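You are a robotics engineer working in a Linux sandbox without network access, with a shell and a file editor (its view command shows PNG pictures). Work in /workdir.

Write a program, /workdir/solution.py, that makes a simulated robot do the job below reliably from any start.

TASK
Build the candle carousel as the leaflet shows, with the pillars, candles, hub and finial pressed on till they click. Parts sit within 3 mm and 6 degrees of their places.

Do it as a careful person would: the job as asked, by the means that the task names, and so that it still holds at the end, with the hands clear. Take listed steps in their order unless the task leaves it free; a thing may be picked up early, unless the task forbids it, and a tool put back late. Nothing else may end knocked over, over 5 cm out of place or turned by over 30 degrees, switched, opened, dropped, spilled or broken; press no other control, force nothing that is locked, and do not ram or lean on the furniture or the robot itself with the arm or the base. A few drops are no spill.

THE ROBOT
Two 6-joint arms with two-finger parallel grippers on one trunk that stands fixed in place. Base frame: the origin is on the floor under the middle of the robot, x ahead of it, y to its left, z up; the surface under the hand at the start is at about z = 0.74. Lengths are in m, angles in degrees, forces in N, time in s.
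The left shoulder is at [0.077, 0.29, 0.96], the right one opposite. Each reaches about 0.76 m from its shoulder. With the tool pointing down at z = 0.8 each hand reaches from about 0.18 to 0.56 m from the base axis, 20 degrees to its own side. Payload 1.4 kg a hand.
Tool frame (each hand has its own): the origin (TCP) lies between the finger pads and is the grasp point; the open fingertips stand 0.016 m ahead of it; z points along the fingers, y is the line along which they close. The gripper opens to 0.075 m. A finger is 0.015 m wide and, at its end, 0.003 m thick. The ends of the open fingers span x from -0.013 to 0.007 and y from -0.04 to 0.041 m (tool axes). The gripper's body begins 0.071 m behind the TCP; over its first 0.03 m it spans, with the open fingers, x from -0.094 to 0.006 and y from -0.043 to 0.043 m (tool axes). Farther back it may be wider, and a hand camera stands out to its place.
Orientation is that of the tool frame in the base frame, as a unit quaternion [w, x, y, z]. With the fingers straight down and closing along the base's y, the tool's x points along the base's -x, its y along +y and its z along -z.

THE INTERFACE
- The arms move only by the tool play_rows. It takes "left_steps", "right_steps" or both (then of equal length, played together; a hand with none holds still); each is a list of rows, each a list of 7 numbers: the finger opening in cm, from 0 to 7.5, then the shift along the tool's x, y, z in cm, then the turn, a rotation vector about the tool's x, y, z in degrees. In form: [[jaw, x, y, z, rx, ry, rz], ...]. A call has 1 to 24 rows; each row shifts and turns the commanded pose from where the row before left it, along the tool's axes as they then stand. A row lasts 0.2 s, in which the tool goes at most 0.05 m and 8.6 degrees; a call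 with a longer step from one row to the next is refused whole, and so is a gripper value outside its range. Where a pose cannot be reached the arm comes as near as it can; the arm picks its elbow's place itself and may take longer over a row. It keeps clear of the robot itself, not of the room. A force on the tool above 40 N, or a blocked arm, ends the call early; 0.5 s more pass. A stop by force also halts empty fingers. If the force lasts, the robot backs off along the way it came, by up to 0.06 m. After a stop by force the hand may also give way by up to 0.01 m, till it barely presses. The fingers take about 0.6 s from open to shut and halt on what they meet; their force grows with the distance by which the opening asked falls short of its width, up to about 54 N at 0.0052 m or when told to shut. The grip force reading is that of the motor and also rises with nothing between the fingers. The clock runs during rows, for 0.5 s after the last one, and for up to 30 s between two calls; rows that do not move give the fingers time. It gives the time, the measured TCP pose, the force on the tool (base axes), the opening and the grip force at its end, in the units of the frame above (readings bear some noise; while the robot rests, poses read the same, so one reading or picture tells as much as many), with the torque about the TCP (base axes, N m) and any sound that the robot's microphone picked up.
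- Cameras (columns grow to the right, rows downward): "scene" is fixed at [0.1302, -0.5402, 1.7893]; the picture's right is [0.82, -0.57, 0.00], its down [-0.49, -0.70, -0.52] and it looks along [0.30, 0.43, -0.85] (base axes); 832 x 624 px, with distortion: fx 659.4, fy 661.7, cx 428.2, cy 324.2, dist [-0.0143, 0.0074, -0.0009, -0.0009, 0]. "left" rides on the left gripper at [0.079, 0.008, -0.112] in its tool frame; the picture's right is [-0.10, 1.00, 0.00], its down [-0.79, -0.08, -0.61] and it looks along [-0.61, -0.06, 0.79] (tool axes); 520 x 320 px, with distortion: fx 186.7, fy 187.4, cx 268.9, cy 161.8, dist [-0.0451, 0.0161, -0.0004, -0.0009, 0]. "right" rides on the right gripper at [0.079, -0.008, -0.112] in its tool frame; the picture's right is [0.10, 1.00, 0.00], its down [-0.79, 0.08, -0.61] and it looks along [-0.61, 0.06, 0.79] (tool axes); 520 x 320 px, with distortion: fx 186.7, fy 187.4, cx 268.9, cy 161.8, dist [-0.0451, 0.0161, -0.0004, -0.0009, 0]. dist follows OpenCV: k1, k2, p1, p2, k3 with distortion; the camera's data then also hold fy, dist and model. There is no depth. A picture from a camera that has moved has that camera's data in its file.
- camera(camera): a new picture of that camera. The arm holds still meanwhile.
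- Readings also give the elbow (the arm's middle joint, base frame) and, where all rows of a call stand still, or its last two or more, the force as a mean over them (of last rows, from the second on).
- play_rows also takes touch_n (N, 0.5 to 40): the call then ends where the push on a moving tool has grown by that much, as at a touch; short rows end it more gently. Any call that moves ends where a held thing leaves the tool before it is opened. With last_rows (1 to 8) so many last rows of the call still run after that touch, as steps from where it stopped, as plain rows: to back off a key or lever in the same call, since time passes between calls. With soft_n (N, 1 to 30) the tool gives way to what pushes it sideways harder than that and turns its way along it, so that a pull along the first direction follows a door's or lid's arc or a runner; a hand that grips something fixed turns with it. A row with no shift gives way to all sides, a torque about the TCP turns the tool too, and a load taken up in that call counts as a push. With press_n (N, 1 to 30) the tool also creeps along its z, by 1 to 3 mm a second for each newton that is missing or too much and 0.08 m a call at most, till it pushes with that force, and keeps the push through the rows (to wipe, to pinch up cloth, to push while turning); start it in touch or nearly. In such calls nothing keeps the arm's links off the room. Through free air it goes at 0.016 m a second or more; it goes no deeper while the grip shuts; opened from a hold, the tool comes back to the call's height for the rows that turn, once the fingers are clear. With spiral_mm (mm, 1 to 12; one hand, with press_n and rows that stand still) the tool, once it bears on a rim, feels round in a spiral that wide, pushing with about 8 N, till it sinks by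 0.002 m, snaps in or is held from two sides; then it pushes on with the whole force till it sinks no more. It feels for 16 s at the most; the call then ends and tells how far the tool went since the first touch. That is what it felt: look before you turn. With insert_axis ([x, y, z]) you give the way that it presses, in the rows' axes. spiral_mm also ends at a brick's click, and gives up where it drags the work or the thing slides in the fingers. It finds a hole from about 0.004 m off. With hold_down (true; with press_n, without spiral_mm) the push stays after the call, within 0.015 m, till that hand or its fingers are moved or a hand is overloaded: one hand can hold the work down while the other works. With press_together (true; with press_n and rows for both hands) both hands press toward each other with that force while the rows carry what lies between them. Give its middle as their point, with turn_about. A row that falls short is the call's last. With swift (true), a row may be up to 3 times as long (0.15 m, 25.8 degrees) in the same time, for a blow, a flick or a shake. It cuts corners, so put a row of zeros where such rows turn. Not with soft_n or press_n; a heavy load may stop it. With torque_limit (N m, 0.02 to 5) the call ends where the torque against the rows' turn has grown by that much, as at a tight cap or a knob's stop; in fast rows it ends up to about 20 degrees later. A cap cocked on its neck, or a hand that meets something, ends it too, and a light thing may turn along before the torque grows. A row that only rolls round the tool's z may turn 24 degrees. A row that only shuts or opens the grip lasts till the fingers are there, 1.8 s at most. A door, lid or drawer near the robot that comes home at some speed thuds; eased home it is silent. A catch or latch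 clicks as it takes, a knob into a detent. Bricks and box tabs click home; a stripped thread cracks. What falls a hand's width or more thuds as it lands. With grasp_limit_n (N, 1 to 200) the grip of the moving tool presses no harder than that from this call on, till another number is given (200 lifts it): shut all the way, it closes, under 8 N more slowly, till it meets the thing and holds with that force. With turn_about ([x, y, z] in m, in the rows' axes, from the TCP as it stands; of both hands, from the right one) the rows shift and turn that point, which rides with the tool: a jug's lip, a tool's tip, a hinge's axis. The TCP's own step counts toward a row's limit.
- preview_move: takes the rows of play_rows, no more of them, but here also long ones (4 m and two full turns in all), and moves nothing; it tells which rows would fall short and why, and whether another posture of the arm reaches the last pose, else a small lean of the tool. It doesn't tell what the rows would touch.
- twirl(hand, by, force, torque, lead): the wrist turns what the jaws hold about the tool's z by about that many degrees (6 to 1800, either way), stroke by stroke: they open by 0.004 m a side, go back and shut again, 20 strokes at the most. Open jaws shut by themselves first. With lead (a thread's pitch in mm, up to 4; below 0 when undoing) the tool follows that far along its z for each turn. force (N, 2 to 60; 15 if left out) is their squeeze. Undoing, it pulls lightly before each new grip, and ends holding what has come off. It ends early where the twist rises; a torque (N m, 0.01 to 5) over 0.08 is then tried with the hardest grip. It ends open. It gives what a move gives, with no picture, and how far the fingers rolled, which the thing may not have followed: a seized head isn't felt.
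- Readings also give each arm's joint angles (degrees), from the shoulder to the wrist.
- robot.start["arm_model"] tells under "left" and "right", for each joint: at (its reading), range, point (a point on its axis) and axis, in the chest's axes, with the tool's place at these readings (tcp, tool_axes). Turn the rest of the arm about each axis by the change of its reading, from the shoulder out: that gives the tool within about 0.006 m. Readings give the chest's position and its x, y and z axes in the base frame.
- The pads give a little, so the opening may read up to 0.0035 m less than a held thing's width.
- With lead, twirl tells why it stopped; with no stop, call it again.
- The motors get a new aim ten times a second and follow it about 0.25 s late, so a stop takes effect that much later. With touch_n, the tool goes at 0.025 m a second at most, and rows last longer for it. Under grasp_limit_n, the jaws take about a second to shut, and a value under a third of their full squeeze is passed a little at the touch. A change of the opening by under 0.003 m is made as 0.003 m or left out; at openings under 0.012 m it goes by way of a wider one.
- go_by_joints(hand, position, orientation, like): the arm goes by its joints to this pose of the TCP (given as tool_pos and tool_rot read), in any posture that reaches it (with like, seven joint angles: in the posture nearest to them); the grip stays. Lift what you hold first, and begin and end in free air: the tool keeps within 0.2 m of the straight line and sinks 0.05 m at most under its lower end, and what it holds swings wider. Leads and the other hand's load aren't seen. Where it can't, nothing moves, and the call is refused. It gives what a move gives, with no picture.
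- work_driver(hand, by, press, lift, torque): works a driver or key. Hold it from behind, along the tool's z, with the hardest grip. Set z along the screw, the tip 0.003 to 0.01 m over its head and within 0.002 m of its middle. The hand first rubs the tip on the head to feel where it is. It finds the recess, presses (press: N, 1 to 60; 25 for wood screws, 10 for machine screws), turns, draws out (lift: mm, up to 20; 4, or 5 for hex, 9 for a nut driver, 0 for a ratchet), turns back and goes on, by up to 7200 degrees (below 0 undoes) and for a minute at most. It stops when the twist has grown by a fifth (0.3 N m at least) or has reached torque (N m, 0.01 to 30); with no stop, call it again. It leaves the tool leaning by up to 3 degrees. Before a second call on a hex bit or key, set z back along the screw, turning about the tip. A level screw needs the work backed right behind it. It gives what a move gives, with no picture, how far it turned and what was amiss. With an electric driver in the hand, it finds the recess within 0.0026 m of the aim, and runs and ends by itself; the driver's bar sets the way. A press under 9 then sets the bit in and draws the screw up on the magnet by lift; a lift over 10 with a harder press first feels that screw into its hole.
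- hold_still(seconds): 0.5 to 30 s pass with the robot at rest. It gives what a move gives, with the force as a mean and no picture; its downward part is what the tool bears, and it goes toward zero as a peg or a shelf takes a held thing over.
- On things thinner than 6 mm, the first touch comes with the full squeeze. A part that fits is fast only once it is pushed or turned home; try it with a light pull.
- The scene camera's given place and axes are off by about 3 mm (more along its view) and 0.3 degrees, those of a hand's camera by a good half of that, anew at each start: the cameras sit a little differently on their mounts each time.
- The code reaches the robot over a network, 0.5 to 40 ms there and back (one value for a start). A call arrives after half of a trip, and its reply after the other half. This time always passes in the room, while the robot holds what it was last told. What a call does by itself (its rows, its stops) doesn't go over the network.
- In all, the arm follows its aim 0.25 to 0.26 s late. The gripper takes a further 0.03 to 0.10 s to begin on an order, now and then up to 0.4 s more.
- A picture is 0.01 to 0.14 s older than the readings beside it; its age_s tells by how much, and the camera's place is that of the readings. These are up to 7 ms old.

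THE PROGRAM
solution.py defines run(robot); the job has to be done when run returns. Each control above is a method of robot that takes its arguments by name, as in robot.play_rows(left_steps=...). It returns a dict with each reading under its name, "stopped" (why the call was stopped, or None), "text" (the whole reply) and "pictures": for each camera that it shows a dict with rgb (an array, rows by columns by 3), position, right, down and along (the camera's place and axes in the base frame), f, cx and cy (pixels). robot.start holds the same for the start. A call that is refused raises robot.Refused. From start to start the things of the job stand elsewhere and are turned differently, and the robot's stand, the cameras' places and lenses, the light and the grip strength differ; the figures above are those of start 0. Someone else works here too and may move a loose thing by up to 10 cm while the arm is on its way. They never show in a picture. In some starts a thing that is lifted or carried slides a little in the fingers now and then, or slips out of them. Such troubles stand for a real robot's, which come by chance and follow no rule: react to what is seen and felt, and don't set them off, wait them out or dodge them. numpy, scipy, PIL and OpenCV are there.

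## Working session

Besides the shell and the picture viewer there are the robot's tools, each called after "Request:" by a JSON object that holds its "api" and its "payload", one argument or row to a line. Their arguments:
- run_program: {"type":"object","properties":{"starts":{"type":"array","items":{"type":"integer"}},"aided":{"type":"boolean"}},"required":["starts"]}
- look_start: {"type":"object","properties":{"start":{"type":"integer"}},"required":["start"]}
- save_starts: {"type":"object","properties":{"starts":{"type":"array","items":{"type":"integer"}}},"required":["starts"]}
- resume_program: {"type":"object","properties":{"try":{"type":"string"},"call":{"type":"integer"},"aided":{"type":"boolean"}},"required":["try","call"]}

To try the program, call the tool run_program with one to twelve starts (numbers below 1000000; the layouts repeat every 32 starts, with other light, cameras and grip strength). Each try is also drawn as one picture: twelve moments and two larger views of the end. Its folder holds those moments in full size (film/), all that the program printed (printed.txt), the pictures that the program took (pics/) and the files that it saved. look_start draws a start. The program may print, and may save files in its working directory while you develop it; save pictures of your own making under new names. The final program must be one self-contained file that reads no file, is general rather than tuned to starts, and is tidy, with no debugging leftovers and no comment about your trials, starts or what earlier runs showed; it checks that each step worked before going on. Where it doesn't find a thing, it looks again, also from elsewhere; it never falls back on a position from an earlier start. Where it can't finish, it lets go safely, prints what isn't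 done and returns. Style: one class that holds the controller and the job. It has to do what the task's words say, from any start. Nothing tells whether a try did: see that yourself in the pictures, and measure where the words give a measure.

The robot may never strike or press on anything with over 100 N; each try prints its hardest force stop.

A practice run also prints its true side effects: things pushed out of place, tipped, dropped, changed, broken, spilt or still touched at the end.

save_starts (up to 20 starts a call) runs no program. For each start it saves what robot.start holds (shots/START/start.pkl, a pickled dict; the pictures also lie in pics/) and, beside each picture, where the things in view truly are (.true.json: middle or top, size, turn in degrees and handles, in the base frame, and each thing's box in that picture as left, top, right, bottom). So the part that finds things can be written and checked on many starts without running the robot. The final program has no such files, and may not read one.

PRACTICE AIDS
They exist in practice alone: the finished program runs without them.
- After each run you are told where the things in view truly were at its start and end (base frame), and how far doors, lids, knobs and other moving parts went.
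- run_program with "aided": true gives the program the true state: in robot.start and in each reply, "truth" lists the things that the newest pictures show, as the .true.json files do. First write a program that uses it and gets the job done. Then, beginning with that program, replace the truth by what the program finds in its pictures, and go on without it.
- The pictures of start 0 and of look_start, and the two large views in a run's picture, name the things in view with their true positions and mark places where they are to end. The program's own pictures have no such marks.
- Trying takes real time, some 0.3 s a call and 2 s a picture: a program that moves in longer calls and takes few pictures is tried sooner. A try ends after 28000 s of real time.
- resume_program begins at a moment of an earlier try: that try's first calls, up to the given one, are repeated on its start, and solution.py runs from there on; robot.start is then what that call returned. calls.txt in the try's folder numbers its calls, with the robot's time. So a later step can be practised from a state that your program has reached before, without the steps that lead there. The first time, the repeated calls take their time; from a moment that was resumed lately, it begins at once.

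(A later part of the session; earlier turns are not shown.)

```bash
cd /workdir; cat src/i_job.py
```

```text
    # ------------------------------------------------------------ handling

    def engage(self, arm, jaw):
        """Get the other arm out of the way and choose this one's opening."""
        self.park(self.other(arm))
        arm.jaw = jaw

    def confirm(self, arm, part):
        """Look at a loose part from close by; it has to lie about where it was taken to."""
        expected, view = part.T, self.look(arm)
        self.review(view, part if part.kind in self.fallen else None)
        self.note("confirm", part.kind, "%.2f/%d" % agreement(view.cache["found"], part), part in self.things, gap(expected, part.T)[:3] / MM, gap(expected, part.T)[3:] / DEG)
        if part not in self.things or not alike(part.kind, expected, part.T):
            raise Trouble(f"the {part.kind} lies otherwise than expected")

    def lose(self, part):
        """Forget where a part is, so that it is looked for anew, lying in any way."""
        self.assume(part, part.T, None, FIRM)
        self.things = [thing for thing in self.things if thing is not part]
        self.fallen.add(part.kind)
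        part.seat = None

    def grasp(self, move):
        """Shut the jaws on a part, if it lies as the move expects."""
        arm, part, grip, jaw = move.arm, move.part, move.grip, JAWS[move.part.kind]
        self.engage(arm, jaw)
        self.travel(arm, backed(part.T @ move.hold))
        self.confirm(arm, part)
        if np.isinf(self.rate(arm, part.T @ move.hold, jaw, self.solids(part), ease=1)):
            raise Trouble(f"there is no room to grip the {part.kind}")
        self.glide(arm, part.T @ move.hold, 0.008)
        view = self.look(arm)
        self.note("near", "%.2f/%d" % agreement(view.cache["found"], part))
        if not part.seat and not shows(view, part, 0.25):
            self.glide(arm, backed(arm.hand.T))
            self.lose(part)
            raise Trouble(f"the {part.kind} is not between the jaws")
        self.settle(arm, part.T @ move.hold, 1 * MM, 1.2 * MM)
        point, held = apply(move.hold @ inv(grip.hold), grip.point), inv(arm.hand.T) @ part.T
        self.set_jaw(arm, 0)
        self.note("shut", round(arm.opening / MM, 1), round(grip.width / MM, 1), gap(part.T @ move.hold, arm.hand.T)[:3] / MM)
        if abs(arm.opening + PAD_GIVE - grip.width) > (5 * MM if grip.askew else 3.5 * MM):
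            self.let_go(arm, jaw)
            raise Trouble(f"the jaws missed the {part.kind}")
        across = held[:3, 1] * np.sign(held[1, 1]) if part.kind == "vane" else unit(Y - held[:3, 2] * held[1, 2])
        R = (np.eye(3) if grip.askew and arm.opening > 10.3 * MM else swing(across, Y)) @ held[:3, :3]
        self.assume(part, arm.hand.T @ pose(apply(held, point) * (1, 0, 1) - R @ point, R), arm.hand,
                    IN_HAND * (1 + grip.askew), point)
        arm.load = part

    def let_go(self, arm, jaw):
        arm.load = None
        self.set_jaw(arm, jaw)
        self.glide(arm, backed(arm.hand.T))

    def check_load(self, arm):
        """Look at what the hand holds and find it anew if it has slid. Tells whether it has stayed put."""
        part, before, view = arm.load, arm.load.local, self.look(arm)
        self.note("load", "%.2f/%d" % agreement(view.cache["found"], part))
        if not shows(view, part, 0.5):
            slides = self.rng.normal(size=(4000, 6)) * SLIDE * self.rng.uniform(0.2, 1, (4000, 1))
            poses = arm.hand.T @ nudged(pose(), slides) @ before
            canvas = make_canvas(view, [thing for thing in self.things if thing is not part] + self.robot_parts, self.table)
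            self.things.remove(part)
            self.probe.kind, self.probe.shape = part.kind, part.shape
            still, sighting = self.sight(canvas, part.T, arm.hand, 0), self.best_sighting(canvas, poses, arm.hand, 0)
            self.things.append(part)
            self.note("SLID?", "%.2f %.2f" % (still.share, sighting.share), gap(before, inv(arm.hand.T) @ sighting.T)[:3] / MM if sighting.share else "", gap(before, inv(arm.hand.T) @ sighting.T)[3:] / DEG if sighting.share else "")
            if sighting.share > max(still.share + 0.2, 0.6):
                T = nearest_turn(sighting.T, part.T, SYMMETRY.get(part.kind))
                self.assume(part, T, arm.hand, IN_HAND, apply(inv(T), arm.hand.T[:3, 3]))
                self.align(view)
        change = gap(before, part.local)
        return np.linalg.norm(change[:3]) < 4 * MM and np.linalg.norm(change[3:]) < 5 * DEG

    def carrying(self, arm, T, near):
        """The tool's pose, close to `near`, that gives the load pose T or one that is as good."""
        return nearest_turn(T, near @ arm.load.local, KEYED.get(arm.load.kind)) @ inv(arm.load.local)

    def bear(self, arm, tool, force):
        """The command that presses the load down with this force while the tool is at that pose."""
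        return straining(arm, tool, apply(tool, arm.load.local[:3, 3]), force)

    def descend(self, arm, tool, depth):
        """Lower the load in small steps to so far past the pose of its first touch. Returns how deep it got."""
        tip = apply(arm.load.local, TIPS.get(arm.load.kind, np.zeros(3)))
        lag, force, height = gap(arm.hand.anchor, arm.command)[:3], 0.0, np.inf
        trace = []
        for _ in range(30):
            miss = apply(arm.hand.T, tip) - apply(tool, tip)
            stuck, height = miss[2] > height - 0.6 * MM, miss[2]
            trace.append("%.1f,%.1f,%.1f/%.0f" % (*(miss / MM), force))
            if height < -depth or stuck and (force > 3 or height < min(2 * MM - depth, -SUNK)):
                break
            step = 3.5 * MM if 3 * MM - depth < height < -4 * MM else 2 * MM
            if height > 2.5 * MM:
                lag -= np.r_[0.7 * miss[:2], stuck * 1.5 * MM]
                step -= min(np.linalg.norm(miss[:2]) / 2, 1 * MM)
            else:
                force = force + 1.1 if stuck else force / 2
            self.play(arm, line(arm.command, pose(lag) @ self.bear(arm, raised(tool, height - step), force), 0.008))
        self.note("down", len(trace), *[t for t in trace if float(t.split(",")[2].split("/")[0]) < 3.5])
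        return -height

    def enter(self, arm, mouth, near, depth):
        """Bring the load to the pose at which it first touches, and dab about there till it sinks in."""
        for aim in SEARCH:
            self.glide(arm, self.carrying(arm, raised(mouth.T, 9 * MM), near), 0.006)
            self.check_load(arm)
            tool = pose(aim) @ self.carrying(arm, mouth.T, near)
            if self.descend(arm, tool, depth) > SUNK:
                return
            self.pull(arm, raised(tool, 14 * MM))
            self.jostle(mouth.host)
            self.loosen(arm.load, IN_HAND / 2)
        raise Trouble(f"the {arm.load.kind} would not go in")

    def pull(self, arm, tool):
        """Raise the load to this pose of the tool against friction."""
        for force in (0.7, 1.5, 3):
            self.play(arm, line(arm.command, self.bear(arm, tool, -force), 0.015))
            if arm.hand.T[2, 3] > tool[2, 3] - 1.5 * MM:
                break

    def jostle(self, thing):
        """Allow for what a touch does to the thing and to those that bear it."""
        while thing is not None:
            self.loosen(thing, PLAY.get(thing.kind, FIRM) if thing.play is None else thing.play)
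            thing = thing.parent

    def push_home(self, arm, place, near, clicks, tries=4):
        """Press the load down onto its seat; if it has to click, harder and harder till so many parts have."""
        upright = self.carrying(arm, pose(arm.load.T[:3, 3], place.T[:3, :3]), near)
        self.note("home", (arm.load.T[:3, 3] - place.T[:3, 3]) / MM, gap(upright, arm.hand.T)[3:] / DEG)
        if place.force:
            self.press(arm, upright, arm.load.T[:3, 3], place.force + 4 * np.arange(tries if place.clicks else 1), clicks)
        self.jostle(place.host)

    def press(self, arm, tool, point, forces, clicks):
        """Bear down at a point with one force after the other, till so many parts have clicked home."""
        for force in np.minimum(forces, 28):
            up, down = (np.linspace(1, force, min(most, round(force / step) + 2))[1:] for most, step in ((14, 1.5), (9, 2.5)))
            self.play(arm, list(straining(arm, tool, point, np.r_[up, force, force, down[-2::-1], 0.5])), pressing=True)
            self.note("push", force, gap(tool, arm.hand.T)[:3] / MM, self.clicks - clicks)
            if self.clicks >= clicks:
                break

    def pin(self, part, place):
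        """Take a part to stand on the axis of its place; its height stays to be measured."""
        seen = inv(place.T) @ part.T
        play = PLAY.get(part.kind, FIRM) if part.play is None else part.play
        self.assume(part, raised(nearest_turn(place.T, part.T, KEYED.get(part.kind)), seen[2, 3]), place.host,
                    np.maximum(play, spread(0, 0, 1.5, 2)), TIPS.get(part.kind, np.zeros(3)))

    def release(self, arm, place, clicked):
        """Let go of the load, and count it as built in if it has clicked or is seen to sit in a seat."""
        part = arm.load
        if place.host is None:
            self.suppose(part, nearest_turn(place.T, part.T, KEYED.get(part.kind)))
        else:
            self.pin(part, place)
        if place in self.seats["yoke"]:
            self.first("turntable").play = GUIDED
            self.pin(self.first("turntable"), self.seats["turntable"][0])
        self.let_go(arm, arm.opening + JAW_PLAY)
        view = self.picture(arm)
        if place in self.seats["turntable"] + self.seats["hub"]:
            self.find_spin(view, part, math.pi / len(SYMMETRY[part.kind]))
        self.align(view)
        height = (inv(place.T) @ part.T)[2, 3]
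        self.note("RELEASED", part.kind, "%.2f/%d" % agreement(view.cache["found"], part), (inv(place.T) @ part.T)[:3, 3] / MM, "tilt %.1f" % (tilt_of(inv(place.T) @ part.T) / DEG))
        if place in self.seats[part.kind] and (clicked or shows(view, part, 0.3) and height < 2.5 * MM):
            part.seat, self.setbacks = place, 0
            self.pressings.setdefault(part, (0.1 if part.kind == "pillar" else 1.5) * clicked)
        elif not shows(view, part, 0.3):
            self.lose(part)
        self.review(view)

    def deliver(self, arm, wish=None):
        """Put the load at the place wished for, or else wherever it can be gripped anew."""
        for _ in range(3):
            place, near = self.destination(arm, wish)
            mouths = [Place(place.host, raised(place.at, place.depth))]
            if place in self.seats["yoke"]:
                rod = self.first("turntable")
                mouths.insert(0, Place(rod, inv(rod.T) @ pose(apply(rod.T, ROD_TOP), place.T[:3, :3])))
            self.travel(arm, self.carrying(arm, raised(mouths[0].T, 25 * MM), near))
            self.loosen(arm.load, IN_HAND)
            if self.check_load(arm):
                break
        clicks = self.clicks
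        if place.host is None:
            self.glide(arm, self.carrying(arm, raised(place.T, 4 * MM), near), 0.006)
            self.play(arm, line(arm.command, self.bear(arm, self.carrying(arm, place.T, near), 1), 0.003))
        else:
            self.look()
            for mouth in mouths:
                self.enter(arm, mouth, near, place.depth - 2.7 * MM)
            clicks = self.clicks
            self.push_home(arm, place, near, clicks + 1)
        self.release(arm, place, place.clicks and self.clicks > clicks)

    def draw_out(self, arm, holder):
        """Rock the load up out of its hole, and see that it has not wedged there and taken the holder along."""
        part, start, beat = arm.load, arm.hand.T, np.arange(1, 25)
        upright = pose(part.T[:3, 3], swing(part.T[:3, 2], Z) @ part.T[:3, :3])
        for rock in (1.2 * DEG, 2.5 * DEG, 4 * DEG):
            rocking = rock * np.c_[np.cos(beat), np.sin(beat)] * np.minimum(np.minimum(beat, 24 - beat) / 3, 1)[:, None]
            tools = nudged(upright, np.c_[np.outer(beat * 0.8 * MM, Z), rocking, 0 * beat]) @ inv(part.local)
            self.play(arm, [self.bear(arm, tool, -1) for tool in tools])
            self.jostle(holder)
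            view = self.look(arm)
            self.note("DRAWN", holder.kind, "%.2f/%d" % agreement(view.cache["found"], holder), gap(start, arm.hand.T)[:3] / MM, gap(tools[-1], arm.hand.T)[3:] / DEG)
            if shows(view, holder, 0.3):
                return
            self.glide(arm, start, 0.005)
        self.suppose(part, part.T, holder)
        self.let_go(arm, JAWS[part.kind])
        raise Trouble(f"the {part.kind} sticks in the {holder.kind}")

    def carry(self, move):
        """Take a part to the place that a move names."""
        self.note("MOVE", move.part.kind, move.arm.name, "cost %.1f" % move.cost, "from", move.part.T[:3, 3] / MM, "to", move.place.host.kind if move.place.host else "table", move.place.T[:3, 3] / MM, "grip", move.grip.point / MM, move.grip.hold[:3, 2].round(2), "askew" * bool(move.grip.becomes))
        arm, holder = move.arm, move.part.parent
        self.grasp(move)
        if holder is None:
            self.glide(arm, raised(arm.hand.T, HOVER), 0.008)
            self.check_load(arm)
        else:
            self.draw_out(arm, holder)
            self.glide(arm, raised(arm.hand.T, HOVER - 10 * MM), 0.008)
        self.deliver(arm, move.place)

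    def turn_rotor(self, kind, turn):
        """Push one of the rotor's trees or vanes along with a fingertip."""
        move, rotor = self.plan_poke(kind, turn), self.first("turntable")
        self.note("POKE", kind, round(turn / DEG), "cost %.1f" % move.cost)
        if move.arm is None:
            raise Trouble("the rotor cannot be turned")
        arm, (lead, touch) = move.arm, np.copysign(POKES[kind][2:], turn)
        offset = move.hold[:3, 3] - self.poke_point(move.part, -lead)
        self.engage(arm, 0)
        self.travel(arm, raised(move.hold, HOVER))
        self.look(arm)
        angles = np.r_[np.linspace(-lead, turn - touch, math.ceil(abs(turn + lead) / (5 * DEG))), turn - 0.8 * lead]
        tools = pose(offset + [self.poke_point(move.part, angle) for angle in angles], move.hold[:3, :3])
        self.glide(arm, tools[0], 0.008)
        self.settle(arm, tools[0], 2 * MM, 2 * MM)
        self.play(arm, list(reading_for(arm, tools)))
        self.glide(arm, raised(arm.hand.T, HOVER))
        rotor.anchor = rotor.anchor @ spin(turn)
        view = self.picture(arm)
        self.find_spin(view, rotor, 21 * DEG)
        self.align(view)

    def drag(self, move):
        """Slide a part that cannot be gripped where it lies under a fingertip to a better place."""
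        part = move.part
        self.note("DRAG", part.kind, move.arm.name, part.T[:3, 3] / MM, move.place.T[:3, 3] / MM, (part.T @ move.hold)[:3, 2].round(2))
        arm, shift = move.arm, pose(move.place.T[:3, 3] - part.T[:3, 3])
        self.engage(arm, 0)
        self.travel(arm, raised(part.T @ move.hold, HOVER))
        self.confirm(arm, part)
        start = raised(part.T @ move.hold, -2 * MM)
        self.glide(arm, raised(start, 8 * MM), 0.008)
        self.settle(arm, raised(start, 8 * MM), 2 * MM, 4 * MM)
        tools = [start] * 3 + line(start, shift @ start, 0.008)
        self.play(arm, line(arm.command, straining(arm, start, apply(start, FINGERTIP), 0), 0.008)
                  + [straining(arm, tool, apply(tool, FINGERTIP), min(2 + k, 4)) for k, tool in enumerate(tools)])
        self.play(arm, line(arm.command, reading_for(arm, raised(shift @ start, HOVER)), 0.012))
        self.suppose(part, shift @ part.T)
        self.review(self.look(arm))

    # ------------------------------------------------------------ the job

    def clicking(self):
        """The built-in parts that have to be clicked home."""
        return [thing for thing in self.kit if thing.seat and thing.seat.clicks]

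    def press_again(self):
        """Press once more on the part that is likeliest not to be home, since one is heard not to be."""
        part, yoke, enough = min(self.clicking(), key=self.pressings.get), self.first("yoke"), len(self.clicking())
        self.note("REPRESS", part.kind, part.T[:3, 3] / MM, self.clicks, enough)
        self.pressings[part] += 1
        self.review(self.look())
        if part.kind == "pillar" and yoke.seat:
            return self.press_through_yoke(part)
        start = self.station(part, self.spot(part))
        move = self.cheapest(part, start, [start], [0])
        if move.arm:
            self.grasp(move)
            self.push_home(move.arm, part.seat, move.arm.hand.T, self.clicks + 1, 3)
            self.release(move.arm, part.seat, True)

    def press_through_yoke(self, pillar):
        """Press a pillar home with a fingertip on the yoke's arm above it."""
        base = self.first("base")
        point = apply(base.T, pillar.seat.at[:3, 3] * (0.92, 0.92, 0) + YOKE_TOP * Z)
        turns = sorted(wrap(ALL_ROUND), key=abs) if len(self.vacant("vane")) < 6 else [0]
        move = next((replace(move, turn=turn) for turn in turns
                     if (move := self.stroke([(point + 2 * MM * Z, self.solids(turn=turn))])).cost < np.inf), None)
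        if move is None:
            raise Trouble("no finger gets at the yoke")
        if move.turn:
            self.pressings[pillar] -= 0.7
            return self.turn_rotor("vane", np.clip(move.turn, -POKE, POKE))
        self.engage(move.arm, 0)
        self.travel(move.arm, backed(move.hold))
        self.look(move.arm)
        move.hold[:3, 3] += apply(base.T, pillar.seat.at[:3, 3] * (0.92, 0.92, 0) + YOKE_TOP * Z) - point
        self.glide(move.arm, raised(move.hold, 3 * MM), 0.008)
        self.settle(move.arm, raised(move.hold, 2 * MM), 1.5 * MM, 2 * MM)
        self.press(move.arm, raised(move.arm.hand.T, -3 * MM), point, pillar.seat.force + np.array([2, 7]), self.clicks + 1)
        self.glide(move.arm, backed(raised(move.hold, 6 * MM)), 0.008)
        self.jostle(self.first("yoke"))

    def advance(self, kind):
        """Do the next thing toward seating a part of this kind."""
        self.review(self.look())
        parts = [thing for thing in self.loose() if thing.kind == kind]
        if not parts:
            return self.search(kind, 10)
        move = kind in ("turntable", "pillar", "yoke") and self.clearing() or self.choose(parts)
        if move.part is None:
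            part = parts[self.rng.integers(len(parts))]
            move = self.plan_drag(part)
        if move.part is None:
            self.lose(part)
            raise Trouble(f"the hands cannot get at the {kind}")
        if move.grip is None:
            self.drag(move)
        elif move.turn:
            self.turn_rotor(POKED[kind], np.clip(move.turn, -POKE, POKE))
        else:
            self.carry(move)

    def recover(self):
        """Get the hands empty and into free air after a setback."""
        for arm in self.arms:
            if arm.load and arm.opening < EMPTY:
                self.lose(arm.load)
                arm.load = None
            elif arm.load:
                self.glide(arm, raised(arm.hand.T, HOVER), 0.008, pressing=True)
                self.check_load(arm)
                self.deliver(arm)

    def build(self):
        self.survey()
        self.setbacks = pressings = 0
        for _ in range(200):
            kind = next((kind for kind in SEATS if self.vacant(kind)), None)
            self.note("STEP", kind)
            try:
                self.recover()
                if self.clicks < len(self.clicking()) and pressings < 15:
                    pressings += 1
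                    self.press_again()
                elif kind:
                    self.advance(kind)
                else:
                    break
            except Trouble as trouble:
                self.note("TROUBLE", trouble)
                self.setbacks += 1
                print("Setback:", trouble)
            if self.setbacks > 10:
                break

    def run(self):
        try:
            self.build()
        except Trouble as trouble:
            print("Giving up:", trouble)
        for arm in self.arms:
            self.park(arm)
        left = [f"{len(self.vacant(kind))} x {kind}" for kind in SEATS if self.vacant(kind)]
        print("Not built in: " + ", ".join(left) if left else "All parts are built in.")
```

```bash
cd /workdir; cat src/h_plan.py src/e2_grips.py
```

```text
    # ------------------------------------------------------------ choosing grips and places

    def rate(self, arm, tools, jaw, solids, rise=HOVER, own=(), ease=0):
        """The cost of each tool pose, come down to from above or behind; infinite where it cannot be.

        `ease` narrows the margins, for a pose that was rated before and has only changed a little.
        """
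        least_slack, least_room = (2 - 2 * ease) * DEG, (0.5 - 1.5 * ease) * MM
        costs, flat = np.full(tools.shape[:-2], np.inf), tools.reshape(-1, 4, 4)
        lowest = (flat[:, 2, :3] @ HAND_BALLS[:, :3].T + flat[:, 2, 3:] - HAND_BALLS[:, 3]).min(1)
        chosen = np.flatnonzero((lowest > TABLE_Z) & (joints_for(arm, flat)[1] > -4 * DEG))
        if len(chosen):
            both = np.stack([flat[chosen], backed(flat[chosen]), raised(flat[chosen], rise)])
            slack = joints_for(arm, reading_for(arm, both))[1].min(0)
            chosen, both, slack = chosen[slack > least_slack], both[:, slack > least_slack], slack[slack > least_slack]
        if len(chosen):
            q, balls = joints_for(arm, both)[0], hand_balls(jaw)
            centres, radii = body_balls(arm, q[0], balls)
            room, roofed = clearance(centres, radii, solids + list(own)), np.zeros(len(chosen))
            for postures in q[1:]:
                clear = room > least_room
                room[clear] = np.minimum(room[clear], clearance(*body_balls(arm, postures[clear], balls), solids))
            roofed[room > least_room] = clearance(centres[room > least_room] + 0.11 * Z, radii, solids) < 0
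            wrist = np.abs(q[0, :, 4] - math.pi / 2) / (70 * DEG)
            cost = 2 * np.exp(-slack / (6 * DEG)) + 3 * np.exp(-room / (3 * MM)) + 2 * wrist ** 4 + 2 * roofed
            costs.reshape(-1)[chosen] = np.where(room > least_room, cost, np.inf)
        return costs

    def variety(self, costs):
        """Chance costs that grow with each setback, so that what has failed is not just done again."""
        return min(self.setbacks, 4) * self.rng.uniform(-0.3, 1.5, costs.shape)

    def rise(self, place):
        """From how far above a part comes down to a place."""
        return HOVER + place.depth + ROD_OVER_PEGS * (place in self.seats["yoke"])

    def station(self, part, place, penalty=0.0, turn=0.0, wanted=None, besides=()):
        """Rate the wanted grips (by arm) on a part at a place, with the rotor turned so far."""
        holds = np.array([grip.hold for grip in GRIPS[part.kind]])
        wanted = np.ones((len(self.arms), len(holds)), bool) if wanted is None else wanted
        wanted = wanted & [place.host is None or not grip.askew for grip in GRIPS[part.kind]]
        T, solids = self.turning(turn) @ place.T, self.solids(part, turn) + list(besides)
        tools = (T @ spin(KEYED.get(part.kind, ALL_ROUND)))[:, None] @ holds
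        costs = np.full((len(self.arms), *tools.shape[:2]), np.inf)
        for arm, cost, chosen in zip(self.arms, costs, wanted):
            cost[:, chosen] = self.rate(arm, tools[:, chosen], JAWS[part.kind], solids, self.rise(place), [(part.shape, T)])
        return Station(place, turn, penalty, costs.min(1), tools[costs.argmin(1), np.arange(len(holds))])

    def spot(self, part):
        """The place at which a part is now."""
        return Place(part.parent, part.local)

    def vacant(self, kind):
        return [seat for seat in self.seats[kind] if all(thing.seat is not seat for thing in self.things)]

    def goals(self, kind):
        """The seats that may be filled next, with penalties and the turns of the rotor that come first."""
        seats = self.vacant(kind)
        if not any(thing.kind == POKED.get(kind) for thing in self.rotor()):
            furthest = max(seat.T[0, 3] for seat in seats)
            return [(seat, 30 * (furthest - seat.T[0, 3]) * (kind not in POKED), 0.0) for seat in seats]
        goals = []
        for yaw in ALL_ROUND if kind != "finial" else ALL_ROUND[:4] - 15 * DEG:
            turn, seat = min(((wrap(yaw - yaw_of(seat.at)), seat) for seat in seats), key=lambda pair: abs(pair[0]))
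            pokes = math.ceil(abs(turn) / POKE - 0.01)
            goals.append((seat, 1.2 * pokes, turn * (pokes > 0)))
        return goals

    def stops(self, part, count):
        """Places, with penalties, where a part can be set down to be gripped anew."""
        sockets = [Place(holder, at, SOCKET_DEPTHS[part.kind]) for name, at in SOCKETS.get(part.kind, [])
                   for holder in self.things if holder.kind == name]
        stops = [(place, REGRIP + 1) for place in sockets
                 if self.gaps(part, raised(place.T, place.depth + 5 * MM)).min() > 2 * MM]
        rng, edge = np.random.default_rng(0), self.table[0, 0]
        for x, y, yaw in rng.uniform((edge + 0.03, -0.45, -math.pi), (0.62, 0.55, math.pi), (12 * count, 3)):
            *angles, penalty = STANDS[part.kind][rng.integers(len(STANDS[part.kind]))]
            T = pose((x, y, 0), about(Z, yaw)) @ resting(part.kind, *angles)
            if (len(stops) < count and apply(T, part.shape.edge_points)[:, 0].min() > edge + 0.02
                    and self.gaps(part, T).min() > 20 * MM):
                stops.append((Place(None, T), REGRIP + penalty))
        return stops

    def cheapest(self, part, start, stations, remaining):
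        """The best move of a part to one of the stations, given what remains to be done from each."""
        best, (extra, after) = Move(), grip_table(part.kind)
        for station, rest in zip(stations, remaining):
            costs = start.costs + extra + station.costs[:, after] + rest + self.variety(start.costs)
            a, k = np.unravel_index(costs.argmin(), costs.shape)
            best = min(best, Move(costs[a, k], part, self.arms[a], GRIPS[part.kind][k], inv(part.T) @ start.tools[a, k],
                                  station.place, station.turn))
        return best

    def plan(self, part, count):
        """The first move of the cheapest way to seat a part, by way of at most two of so many stops."""
        start, (extra, after) = self.station(part, self.spot(part)), grip_table(part.kind)
        if np.isinf(start.costs).all():
            return Move()
        wanted = np.array([np.isin(np.arange(len(after)), after if count else after[np.isfinite(costs)])
                           for costs in start.costs])
        goals = [self.station(part, *goal, wanted) for goal in self.goals(part.kind)]
        stops, onward = [self.station(part, *stop) for stop in self.stops(part, count)] if count else [], []
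        seating = np.min([goal.costs[:, after] + goal.penalty for goal in goals], 0)
        for _ in range(2):
            onward = [(stop.costs + extra + seating).min() + stop.penalty for stop in stops]
            seating = np.min([seating] + [stop.costs[:, after] + cost for stop, cost in zip(stops, onward)], 0)
        return self.cheapest(part, start, goals + stops, [goal.penalty for goal in goals] + onward)

    def choose(self, parts):
        """The next move for one of some like parts; stops are only thought of when the direct ways are poor."""
        move = Move()
        for count, enough in ((0, 2.5), (40, 6.5), (200, 20)):
            for part in parts:
                if move.cost > enough * (1 + (count == 40 and part is not parts[0])):
                    move = min(move, self.plan(part, count))
        return move

    def destination(self, arm, wish):
        """The place, and the tool's pose there, for the load as it is held: the one wished for, its like or a stop."""
        part, solids = arm.load, self.solids(arm.load)
        spins = spin(KEYED.get(part.kind, np.arange(72) * 5 * DEG)) @ inv(part.local)
        square = part.kind != "vane" or abs(part.local[1, 1]) > math.cos(10 * DEG)
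        likes = self.vacant(part.kind) if wish in self.seats[part.kind] else [wish] * (wish is not None)
        for count in (0, 40, 200):
            best = Move()
            for place, penalty in self.stops(part, count) if count else [(like, 3 * (like is not wish)) for like in likes]:
                if square or place.host is None:
                    costs = self.rate(arm, place.T @ spins, JAWS[part.kind], solids, self.rise(place), ease=1) + penalty
                    best = min(best, Move(costs.min(), hold=place.T @ spins[costs.argmin()], place=place))
            if best.cost < np.inf:
                return best.place, best.hold
        raise Trouble(f"there is no place for the {part.kind}")

    def clearing(self):
        """A carry or drag that takes a part away from where the finished carousel would keep the hands from it."""
        base = self.first("base")
        outline = [(OUTLINE, base.T)]
        for part in self.loose():
            if part.kind in ("vane", "finial") and np.linalg.norm(part.T[:3, 3] - base.T[:3, 3]) < 0.3:
                extra, here = grip_table(part.kind)[0], self.spot(part)
                start, later = self.station(part, here), self.station(part, here, besides=outline)
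                if np.isinf(start.costs).all() and (move := self.plan_drag(part)).part:
                    return move
                if (later.costs + extra).min() > (start.costs + extra).min() + 2:
                    stops = [self.station(part, *stop, besides=outline) for stop in self.stops(part, 60)]
                    move = self.cheapest(part, start, stops, [stop.penalty + (stop.costs + extra).min() for stop in stops])
                    if move.part:
                        return move
        return None

    def stroke(self, waypoints):
        """The cost, arm and tool pose with which a shut gripper's tip best follows these (point, solids) pairs."""
        options = []
        for arm in self.arms:
            costs, tools = 1 + TOUCHES[:, 2, 2], [pose(point - TOUCH_POINTS, TOUCHES) for point, _ in waypoints]
            for poses, (_, solids) in zip(tools, waypoints):
                able = np.isfinite(costs)
                costs[able] += self.rate(arm, poses[able], 0, solids) / len(waypoints)
            costs += self.variety(costs)
            options.append(Move(costs.min(), arm=arm, hold=tools[0][costs.argmin()]))
        return min(options)

    def poke_point(self, thing, angle):
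        """Where the fingertip is at this angle from a built-in tree or vane."""
        (radius, height, _, _), seat = POKES[thing.kind], thing.seat
        return apply(seat.host.T, polar(radius, math.atan2(seat.at[1, 3], seat.at[0, 3]) + angle, height))

    def plan_poke(self, kind, turn):
        """The best way to turn the rotor so far by pushing one of its trees or vanes along."""
        lead, best = math.copysign(POKES[kind][2], turn), Move()
        for thing in self.rotor():
            if thing.kind == kind:
                best = min(best, replace(self.stroke([(self.poke_point(thing, angle - lead), self.solids(turn=angle))
                                                      for angle in np.linspace(0, turn + 0.3 * lead, 4)]), part=thing))
        return best

    def handles(self, part):
        """Points on top of a lying part at which a fingertip can press on it."""
        above = apply(part.T, HANDLES.get(part.kind, [part.shape.centre])) + 0.3 * Z
        return [point - cast([(part.shape, part.T)], point, -Z[None])[0][0] * Z for point in above]

    def plan_drag(self, part):
        """The best way to slide a part under a fingertip to where the arms get at it more easily."""
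        def awkwardness(shift):
            middle = apply(part.T, part.shape.centre) + shift
            return min(abs(np.linalg.norm((middle - arm.foot)[:2]) - 0.42) for arm in self.arms)

        solids, best, room = self.solids(part), Move(), min(self.gaps(part, part.T).min() - 1 * MM, 6 * MM)
        shifts = [polar(length, angle) for length in (0.04, 0.08, 0.12) for angle in ALL_ROUND]
        shifts = [shift for shift in shifts if awkwardness(shift) < awkwardness(0) - 0.02
                  and all(self.gaps(part, pose(share * shift) @ part.T).min() > room for share in (0.25, 0.5, 0.75, 1))]
        for shift in sorted(shifts, key=awkwardness)[:8]:
            for point in self.handles(part):
                move = self.stroke([(point + share * shift + 2 * MM * Z, solids) for share in (0, 0.5, 1)])
                best = min(best, replace(move, cost=move.cost + 30 * awkwardness(shift), part=part,
                                         hold=inv(part.T) @ move.hold, place=Place(None, pose(shift) @ part.T)))
        return best
from e_body import *
# ---------------------------------------------------------------- ways to hold the parts, and their places

PITCHES = np.arange(-130, 131, 10) * DEG
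JAW_PLAY, PAD_GIVE = 14 * MM, 1.3 * MM
FINGERTIP = np.array([-1, 0, 16]) * MM
HOVER = 40 * MM
ROD_TOP, ROD_OVER_PEGS, YOKE_TOP = 197 * MM * Z, 45 * MM, 157 * MM
KEYED = {kind: SYMMETRY[kind] for kind in ("vane", "yoke")}     # the other parts fit however they are spun


@dataclass(eq=False)
class Grip:
    """The tool's pose in the part's frame, the point between the pads, the part's width there, and a penalty.

    Jaws that shut a little askew on a square bar roll it, so that the grip becomes another. More askew they
    hold it by its edges, which only serves to move it about on the table.
    """
    hold: np.ndarray
    point: np.ndarray
    width: float
    cost: float
    askew: bool = False
    becomes: "Grip" = None


def grips_at(point, width, depth, cost=0.0, heading=0.0, roll=0.0):
    """Grips at all pitches on a point (mm) that lies `depth` ahead of the TCP."""
    point = np.array(point) * MM
    holds = pose(point, about(X, roll) @ hand_axes(heading, PITCHES)) @ pose((2 * MM, 0, -depth * MM))
    return [Grip(hold, point, width * MM, cost, roll != 0) for hold in holds]


def vane_grips():
    grips = []
    for heading in (0, math.pi):
        for x, depth, cost in ((8, 9, 0), (8, 12, 0.3), (21, 9, 0.3), (21, 12, 0.6), (34, 13, 1.5)):
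            square = grips_at((x, 0, 5.4), 9.8, depth, cost, heading)[6:21]
            grips += square
            for side in (-1, 1) if depth > 9 else ():
                rolling = grips_at((x, 0, 5.4), 9.8, depth, cost + 0.8, heading, side * 15 * DEG)[6:21]
                grips += [replace(grip, becomes=other) for grip, other in zip(rolling, square)]
                grips += grips_at((x, 0, 5.4), 13.8, depth, cost + 0.8, heading, side * 30 * DEG)[6:21]
    return grips


def yoke_grips():
    grips = [grip for heading in ALL_ROUND[:8] for grip in grips_at((0, 0, 19), 27.4, 9, 0, heading)]
    grips += [grip for turn in (-90, 90) for grip in grips_at((0, 45, 7), 29.6, 11, 0.8, turn * DEG)]
    return grips + [grip for heading in ALL_ROUND for grip in grips_at((0, 73, 6), 28, 12, 3, heading)[7:20]]


GRIPS = {
    "turntable": grips_at((0, 0, 100), 14.2, 3) + grips_at((0, 0, 123), 16.2, 3, 0.1) + grips_at((0, 0, 165), 7.4, 3, 0.6),
    "tree": grips_at((0, 0, 24), 24, 7) + grips_at((0, 0, 37), 22, 7, 0.3) + grips_at((0, 0, 22), 24, 11.5, 0.6),
    "pillar": grips_at((0, 0, 85), 15.8, 3) + grips_at((0, 0, 110), 16.5, 3, 0.3) + grips_at((0, 0, 78), 16.4, 12, 1),
    "candle": grips_at((0, 0, 45), 13.8, 3) + grips_at((0, 0, 57), 13.8, 6, 0.3) + grips_at((0, 0, 45), 13.8, 13, 1),
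    "yoke": yoke_grips(),
    "hub": grips_at((0, 0, 20), 56, 7),
    "vane": vane_grips(),
    "finial": grips_at((0, 0, 21), 18.6, 7) + grips_at((0, 0, 21), 18.6, 10.5, 0.2) + grips_at((0, 0, 20), 18.6, 13, 0.8),
}
JAWS = {kind: min(max(grip.width for grip in grips if not grip.askew) + JAW_PLAY, 0.075) for kind, grips in GRIPS.items()}


@functools.cache
def grip_table(kind):
    """For each grip on a kind of part: its penalty, and the index of the grip that it becomes."""
    index = {grip: k for k, grip in enumerate(GRIPS[kind])}
    return np.array([grip.cost for grip in index]), np.array([index[grip.becomes or grip] for grip in index])


def backed(tools, distance=HOVER):
    return tools @ pose(-distance * Z)


@dataclass(eq=False)
class Place:
    """A pose for a part on a host (or on the table), reached `depth` below its first touch and with some force."""
    host: Frame
    at: np.ndarray
    depth: float = 0
    force: float = 1

    @property
    def clicks(self):
        return self.force > 6

    @property
    def T(self):
        return self.at if self.host is None else self.host.T @ self.at


def spots(places, z):
    return [pose(np.array([*place, z]) * MM) for place in places]


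# In the leaflet's order: what bears each kind of part, where, how deep it goes in, and how hard it is pushed.
SEATS = {"turntable": ("base", spots([(0, 0)], 4.3), 20 * MM, 1),
         "tree": ("turntable", list(spin(THIRDS) @ spots(TREE_SPOTS[:1], 24.2)), 8.3 * MM, 1),
         "pillar": ("base", spots(PILLAR_SPOTS, 6.6), 8.8 * MM, 13),
         "candle": ("base", spots(CUP_SPOTS, 19), 12 * MM, 16),
         "yoke": ("base", spots([(0, 0)], 147.3), 9.8 * MM, 0),
         "hub": ("turntable", spots([(0, 0)], 186.5), 11.8 * MM, 20),
         "vane": ("hub", list(spin(SIXTHS) @ spots([(18.9, 0)], 29.2)), 12 * MM, 2.5),
         "finial": ("hub", spots([(0, 0)], 29.2), 11.5 * MM, 12)}
SUNK = 4.5 * MM     # how deep a part is surely in its hole
POKED = {"tree": "tree", "vane": "vane", "finial": "vane"}     # by what the rotor is turned for each kind of part
# In the host's frame: the radius and height at which a fingertip pokes, and its lead at the start and at the touch.
POKES = {"tree": (38 * MM, 37 * MM, 55 * DEG, 28 * DEG), "vane": (50 * MM, 27 * MM, 28 * DEG, 11 * DEG)}
HANDLES = {"vane": np.array([(68, 0, 5), (95, 0, 5)]) * MM, "yoke": np.array([polar(55, a + 90 * DEG) for a in THIRDS]) * MM}
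OUTLINE = make_shape(lathe([(0, 115), (92, 106), (92, 88), (172, 88), (172, 28), (214, 28), (214, 130), (240, 130)], DARK), [], 20)
SOCKET_DEPTHS = {"pillar": 8.5 * MM, "tree": 8.6 * MM, "candle": 13 * MM, "turntable": 23 * MM, "vane": 12 * MM}
# Roll and pitch in which a part can be set down on the table, with a penalty.
STANDS = {"turntable": [(0, 25, 3)], "tree": [(0, 97.5, 1)], "pillar": [(0, 90, 3)], "candle": [(0, 0, 1), (0, 90, 3)],
          "yoke": [(0, 0, 0)], "hub": [(0, 0, 0)], "vane": [(-30, 8, 0)], "finial": [(0, 0, 1), (0, 85, 1)]}

TIPS = {"vane": -12 * MM * Z}
SEARCH = [polar(1.1 * MM * math.sqrt(k), 2.4 * k) for k in (0, 0, *range(2, 18))]
IN_HAND = np.array([1 * MM, 0.4 * MM, 1 * MM, 1 * DEG, 2.5 * DEG, 1 * DEG])
SLIDE = np.array([9 * MM, 0, 9 * MM, 0, 20 * DEG, 0])
GUIDED = spread(0.2, 0.1, 0.1, 3)      # the turntable's play under the yoke
FIRM = spread(0.2, 0.15, 0.1, 0.3)
PLAY = {"base": spread(0.7, 0, 0, 0.4), "turntable": spread(0.2, 1.5, 0.1, 3), "tree": spread(0.3, 1.5, 0.1, 1),
        "yoke": spread(0.5, 0.3, 0.3, 0.4), "vane": spread(0.3, 1.5, 0.2, 2), "candle": spread(0.2, 0.5, 0.1, 1),
        "finial": spread(0.2, 1, 0.1, 1)} | dict.fromkeys(("tray", "rack", "block"), spread(2, 0, 0, 1.5))

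# Tool axes in which a shut gripper may touch things, and the lowest point of its tips in each.
TOUCHES = (hand_axes(ALL_ROUND[:, None, None], PITCHES[13:21, None]) @ about(Z, np.arange(-2, 3) * 45 * DEG)).reshape(-1, 3, 3)
TIP_BALLS = TOUCHES @ hand_balls(0)[hand_balls(0)[:, 2] > 14 * MM, :3].T
TOUCH_POINTS = TIP_BALLS[np.arange(len(TOUCHES)), :, TIP_BALLS[:, 2].argmin(1)] - 2 * MM * Z
```

```bash
cd /workdir; cat src/g_find.py; cat show.py
```

```text
    # ------------------------------------------------------------ finding things

    def note(self, *a): pass

    def measure_table(self, view):
        """Widen the table's known bounds to where the picture shows its top."""
        grid = np.stack(np.meshgrid(np.arange(0.1, 1.1, 0.005), np.arange(-0.8, 0.95, 0.005), TABLE_Z, indexing="ij"), -1)[:, :, 0]
        pixels = project(view, grid)
        green = (sample(SHARES[colour_codes(view), TABLE], pixels) > 0.95) & in_picture(view, pixels)
        inner = grid[green & (green.sum(0) > 20) & (green.sum(1) > 20)[:, None]][:, :2]
        self.table = np.array([np.vstack([self.table[:1], inner]).min(0), np.vstack([self.table[1:], inner]).max(0)])

    def suppose(self, thing, T, holder=None):
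        """Take a loose thing to be about there: in a holder, on the bare table, or perched on something."""
        if holder is not None:
            return self.assume(thing, T, holder, spread(0.5, 2, 0.3, 5), TIPS.get(thing.kind, np.zeros(3)))
        if thing.kind in PERCHING and self.gaps(thing, T).min() < 6 * MM:
            return self.assume(thing, T, None, spread(6, 8, 5))
        self.assume(thing, T, None, spread(6, 0, 0, 8) if thing.kind in FLAT and tilt_of(T) < DEG else spread(6, 1.5, 0.5, 8))

    def gaps(self, thing, T):
        """How far points of a thing in this pose are from the other things."""
        points = apply(T, surface(thing.kind)[0])
        return np.min([np.ones(len(points))] + [
            distance(other.shape, apply(inv(other.T), points)) for other in self.things if other is not thing
            and np.linalg.norm(other.T[:3, 3] - T[:3, 3]) < 2 * (other.shape.radius + thing.shape.radius)], 0)

    def sight(self, canvas, T, holder, size):
        """Fit the probe to the picture from this pose on, and tell how well a patch of that size bears it out."""
        probe = self.probe
        self.suppose(probe, T, holder)
        share, count = agreement(self.fit([canvas.view], [probe], [probe], (4, 3, 2, 1.5))[0])
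        (gain,), (seen,), (area,) = colour_fit(canvas, probe.kind, probe.T[None])
        self.tried.append((probe.kind, share, count, gain / area, gain/max(seen,size,1), area, holder is not None, probe.T))
        if count < 12 or gain < (0.05 * seen if holder else max(0.25 * seen, 0.2 * area)):
            return Sighting()
        share += 0.6 * max(gain / max(area, size) - 0.45, 0)
        if holder is None:
            share *= 1 - 2 * (self.gaps(probe, probe.T) < -2.5 * MM).mean()
        return Sighting(max(share, 0) ** 2 * gain, share, probe.T, holder, size)

    def best_sighting(self, canvas, poses, holder, size):
        """The best that can be made of some guessed poses."""
        kind, best, tried = self.probe.kind, Sighting(), []
        gains, seen, areas = colour_fit(canvas, kind, np.array(poses))
        for k in np.argsort(-gains):
            if best.share > 1.05 and kind not in self.fallen or len(tried) >= 10 or gains[k] < max((0.05 if holder else 0.2) * areas[k], 0.7 * gains.max()):
                break
            if not any(alike(kind, poses[k], other) for other in tried):
                best = max(best, self.sight(canvas, poses[k], holder, size))
                tried += [poses[k], self.probe.T]
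        turns = TURNS.get(kind, ()) if best.share > 0.3 else ()
        return max([best] + [self.sight(canvas, best.T @ spin(turn * DEG), holder, size) for turn in turns])

    def sightings(self, canvas, kind):
        """Things of one kind that a picture shows, in holders and lying about, as long as more turn up."""
        self.probe.kind, self.probe.shape, fresh = kind, SHAPES[kind], True
        sockets = [([holder.T @ at], holder, 0) for name, at in SOCKETS.get(kind, []) for holder in self.things
                   if holder.kind == name]
        rests = RESTS[kind] + FALLS.get(kind, []) * (kind in self.fallen)
        while fresh:
            fresh, patches = False, ((guesses(canvas, kind, rests, blob, self.rng), None, len(blob)) for blob in blobs(canvas, kind))
            for batches in (sockets, patches):
                least = 0.7 if kind in PERCHING else 0.6
                for sighting in sorted((self.best_sighting(canvas, *batch) for batch in batches), key=lambda s: -s.share):
                    if sighting.share > least and self.sight(canvas, sighting.T, sighting.holder, sighting.size).share > least:
                        fresh = batches is patches
                        paint(canvas, [self.probe])
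                        yield sighting

    def review(self, view, suspect=None):
        """Search a picture for what is missing, and for loose things that are suspect or do not show where they should."""
        self.measure_table(view)
        if self.first("leaflet") in self.things:
            beneath = inv(self.first("leaflet").T)
            self.things = [thing for thing in self.things if thing.kind == "leaflet" or thing not in self.loose()
                           or apply(beneath, thing.T[:3, 3])[0] < 0.02 or abs(apply(beneath, thing.T[:3, 3])[1]) > 0.23]
        shares = {o.thing: agreement([o]) for o in view.cache.get("found", ())}
        doubted = {thing: share for thing, (share, count) in shares.items()
                   if thing in self.loose() and count >= 12 and (share < 0.6 or thing is suspect)}
        if not doubted and len(self.things) == len(self.kit):
            return
        self.things = [thing for thing in self.things if thing not in doubted]
        canvas = make_canvas(view, self.things + self.robot_parts, self.table)
        for kind in KIT:
            unsure = []
            for thing in (thing for thing in doubted if thing.kind == kind):
                (gain,), (seen,), (area,) = colour_fit(canvas, kind, thing.T[None])
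                self.note("DOUBT", kind, "%.2f/%d" % shares[thing], "%.2f %.2f" % (gain / area, seen / area), thing.T[:3, 3] / MM)
                if seen < 0.3 * area and gain > -0.15 * area:
                    self.things.append(thing)
                    paint(canvas, [thing])
                elif gain > -0.15 * area:
                    unsure.append(thing)
            missing = [thing for thing in self.kit if thing.kind == kind and thing not in self.things + unsure]
            sightings = self.sightings(canvas, kind)
            while missing + unsure and (sighting := next(sightings, None)):
                middle = apply(sighting.T, SHAPES[kind].centre)
                near = [one for one in unsure if np.linalg.norm(apply(one.T, one.shape.centre) - middle) < 30 * MM]
                for thing in (near or missing or sorted(unsure, key=doubted.get) * bool(sighting.share > 0.9))[:1]:
                    self.note("SIGHT", kind, "%.2f" % sighting.share, "was %.2f" % doubted[thing] if thing in doubted else "new", sighting.T[:3, 3] / MM, bool(sighting.holder), gap(thing.T, sighting.T)[:3] / MM if thing in doubted else "")
                    if thing in missing or sighting.share > doubted[thing] + 0.3 or not alike(kind, sighting.T, thing.T):
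                        self.suppose(thing, nearest_turn(sighting.T, thing.T, SYMMETRY.get(kind)), sighting.holder)
                        self.learn(*self.fit([view], [thing], [thing], (2, 1.5))[1])
                    self.things.append(thing)
                    (missing if thing in missing else unsure).remove(thing)
            self.things += unsure
            paint(canvas, unsure)

    def loose(self):
        """The known things that are neither built in nor held."""
        return [thing for thing in self.things if thing.seat is None and all(thing is not arm.load for arm in self.arms)]

    def vantage(self, arm, point, distance, floor=0.0):
        """A clear pose, with the whole hand above some height, from which the arm's camera sees a point."""
        count, camera = 1500, arm.camera.local
        tools = pose(np.zeros(3), hand_axes(self.rng.uniform(-math.pi, math.pi, count), self.rng.uniform(-0.4, 1.1, count)))
        aims = tools[:, :3, :3] @ camera[:3, :3] @ unit(np.array([0, -0.35, 1]))
        lengths = distance * self.rng.uniform(0.8, 1.5, count)
        tools[:, :3, 3] = point - lengths[:, None] * aims - tools[:, :3, :3] @ camera[:3, 3]
        q, slack = joints_for(arm, tools)
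        costs = 5 * lengths + 2 * aims[:, 2] + 0.5 * np.abs(q - arm.joints) @ LEVERS
        balls, solids = hand_balls(max(arm.jaw, arm.opening)), self.solids()
        for k in np.argsort(costs):
            if (slack[k] > 8 * DEG and apply(tools[k], balls[:, :3])[:, 2].min() > floor
                    and self.room(arm, q[k:k + 1], balls, solids)[0] > 25 * MM
                    and cast([(thing.shape, thing.T) for thing in self.things], point - lengths[k] * aims[k], aims[k:k + 1])[0][0] > lengths[k] - 0.06):
                return tools[k]
        raise Trouble(f"the {arm.name} camera cannot see there")

    def survey(self):
        """Find the kit with the fixed camera, then with the hands' cameras, which also sets the arms right."""
        self.review(self.picture())
        for arm in self.arms:
            self.park(arm)
        self.review(self.look())
        for arm in self.arms:
            for x, y in SURVEY:
                self.travel(arm, self.vantage(arm, np.array([self.table[0, 0] + x, -SIDE[arm.name] * y, TABLE_Z]), 0.36, 0.97))
                self.review(self.look(arm))
            self.park(arm)
        for kind in KIT:
            if kind in ("leaflet", "base") or kind in SEATS:
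                self.search(kind, 6 if kind != "base" else 20)

    def search(self, kind, views):
        """Look for the missing things of a kind near where they were last, and from elsewhere."""
        for count in range(views):
            missing = [thing for thing in self.kit if thing.kind == kind and thing not in self.things]
            if not missing:
                return
            point = np.r_[self.rng.uniform(self.table[0] + 0.05, np.minimum(self.table[1], 0.8) - 0.08), TABLE_Z]
            if missing[0].T[2, 3] > 0 and count % 3 != 2 and count < 9:
                point[:2] = missing[0].T[:2, 3] + self.rng.normal(0, 0.015 * count, 2)
            arm = self.arms[int(point[1] < self.rng.uniform(-0.1, 0.15))]
            self.note("SEARCH", kind, point / MM, arm.name)
            try:
                self.engage(arm, WIDE)
                self.travel(arm, self.vantage(arm, point, 0.25, 0.86 if kind in PERCHING else 0.97))
                self.review(self.look(arm))
            except Trouble:
                self.review(self.look())
        self.setbacks += 2
"""show.py run cols scale n[:kind[:width]] ... -> v/m.png (suffix r on n = raw)"""
from dev import *
import glob
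run=glob.glob(f'/workdir/runs/{int(sys.argv[1]):03d}_*')[0]; cols=int(sys.argv[2]); sc=float(sys.argv[3]); ims=[]
for a in sys.argv[4:]:
    a=a.split(':'); raw=a[0].endswith('r'); v,th,d=load_look(f'{run}/looks/{int(a[0].rstrip("r")):03d}.pkl'); crop=None
    if len(a)>1:
        if a[1]=='tcp': p=min((H[:3,3] for H in d['hands']),key=lambda p:np.linalg.norm(project(v,p)-v.K[:2,2])+1000*np.linalg.norm(p-v.T[:3,3]))
        elif a[1] in 'LR': p=d['hands']['LR'.index(a[1])][:3,3]
        else:
            k=a[1].rstrip('0123456789'); t=[t for t in th if t.kind==k][int(a[1][len(k):] or 0)]; p=apply(t.T,t.shape.centre)
        crop=(*project(v,p),int(a[2]) if len(a)>2 else 120)
    im=draw(v,th,sc,crop,only=[] if raw else None); cv2.putText(im,a[0],(3,14),0,.5,(255,255,255)); ims.append(im)
tile(ims,cols)
```

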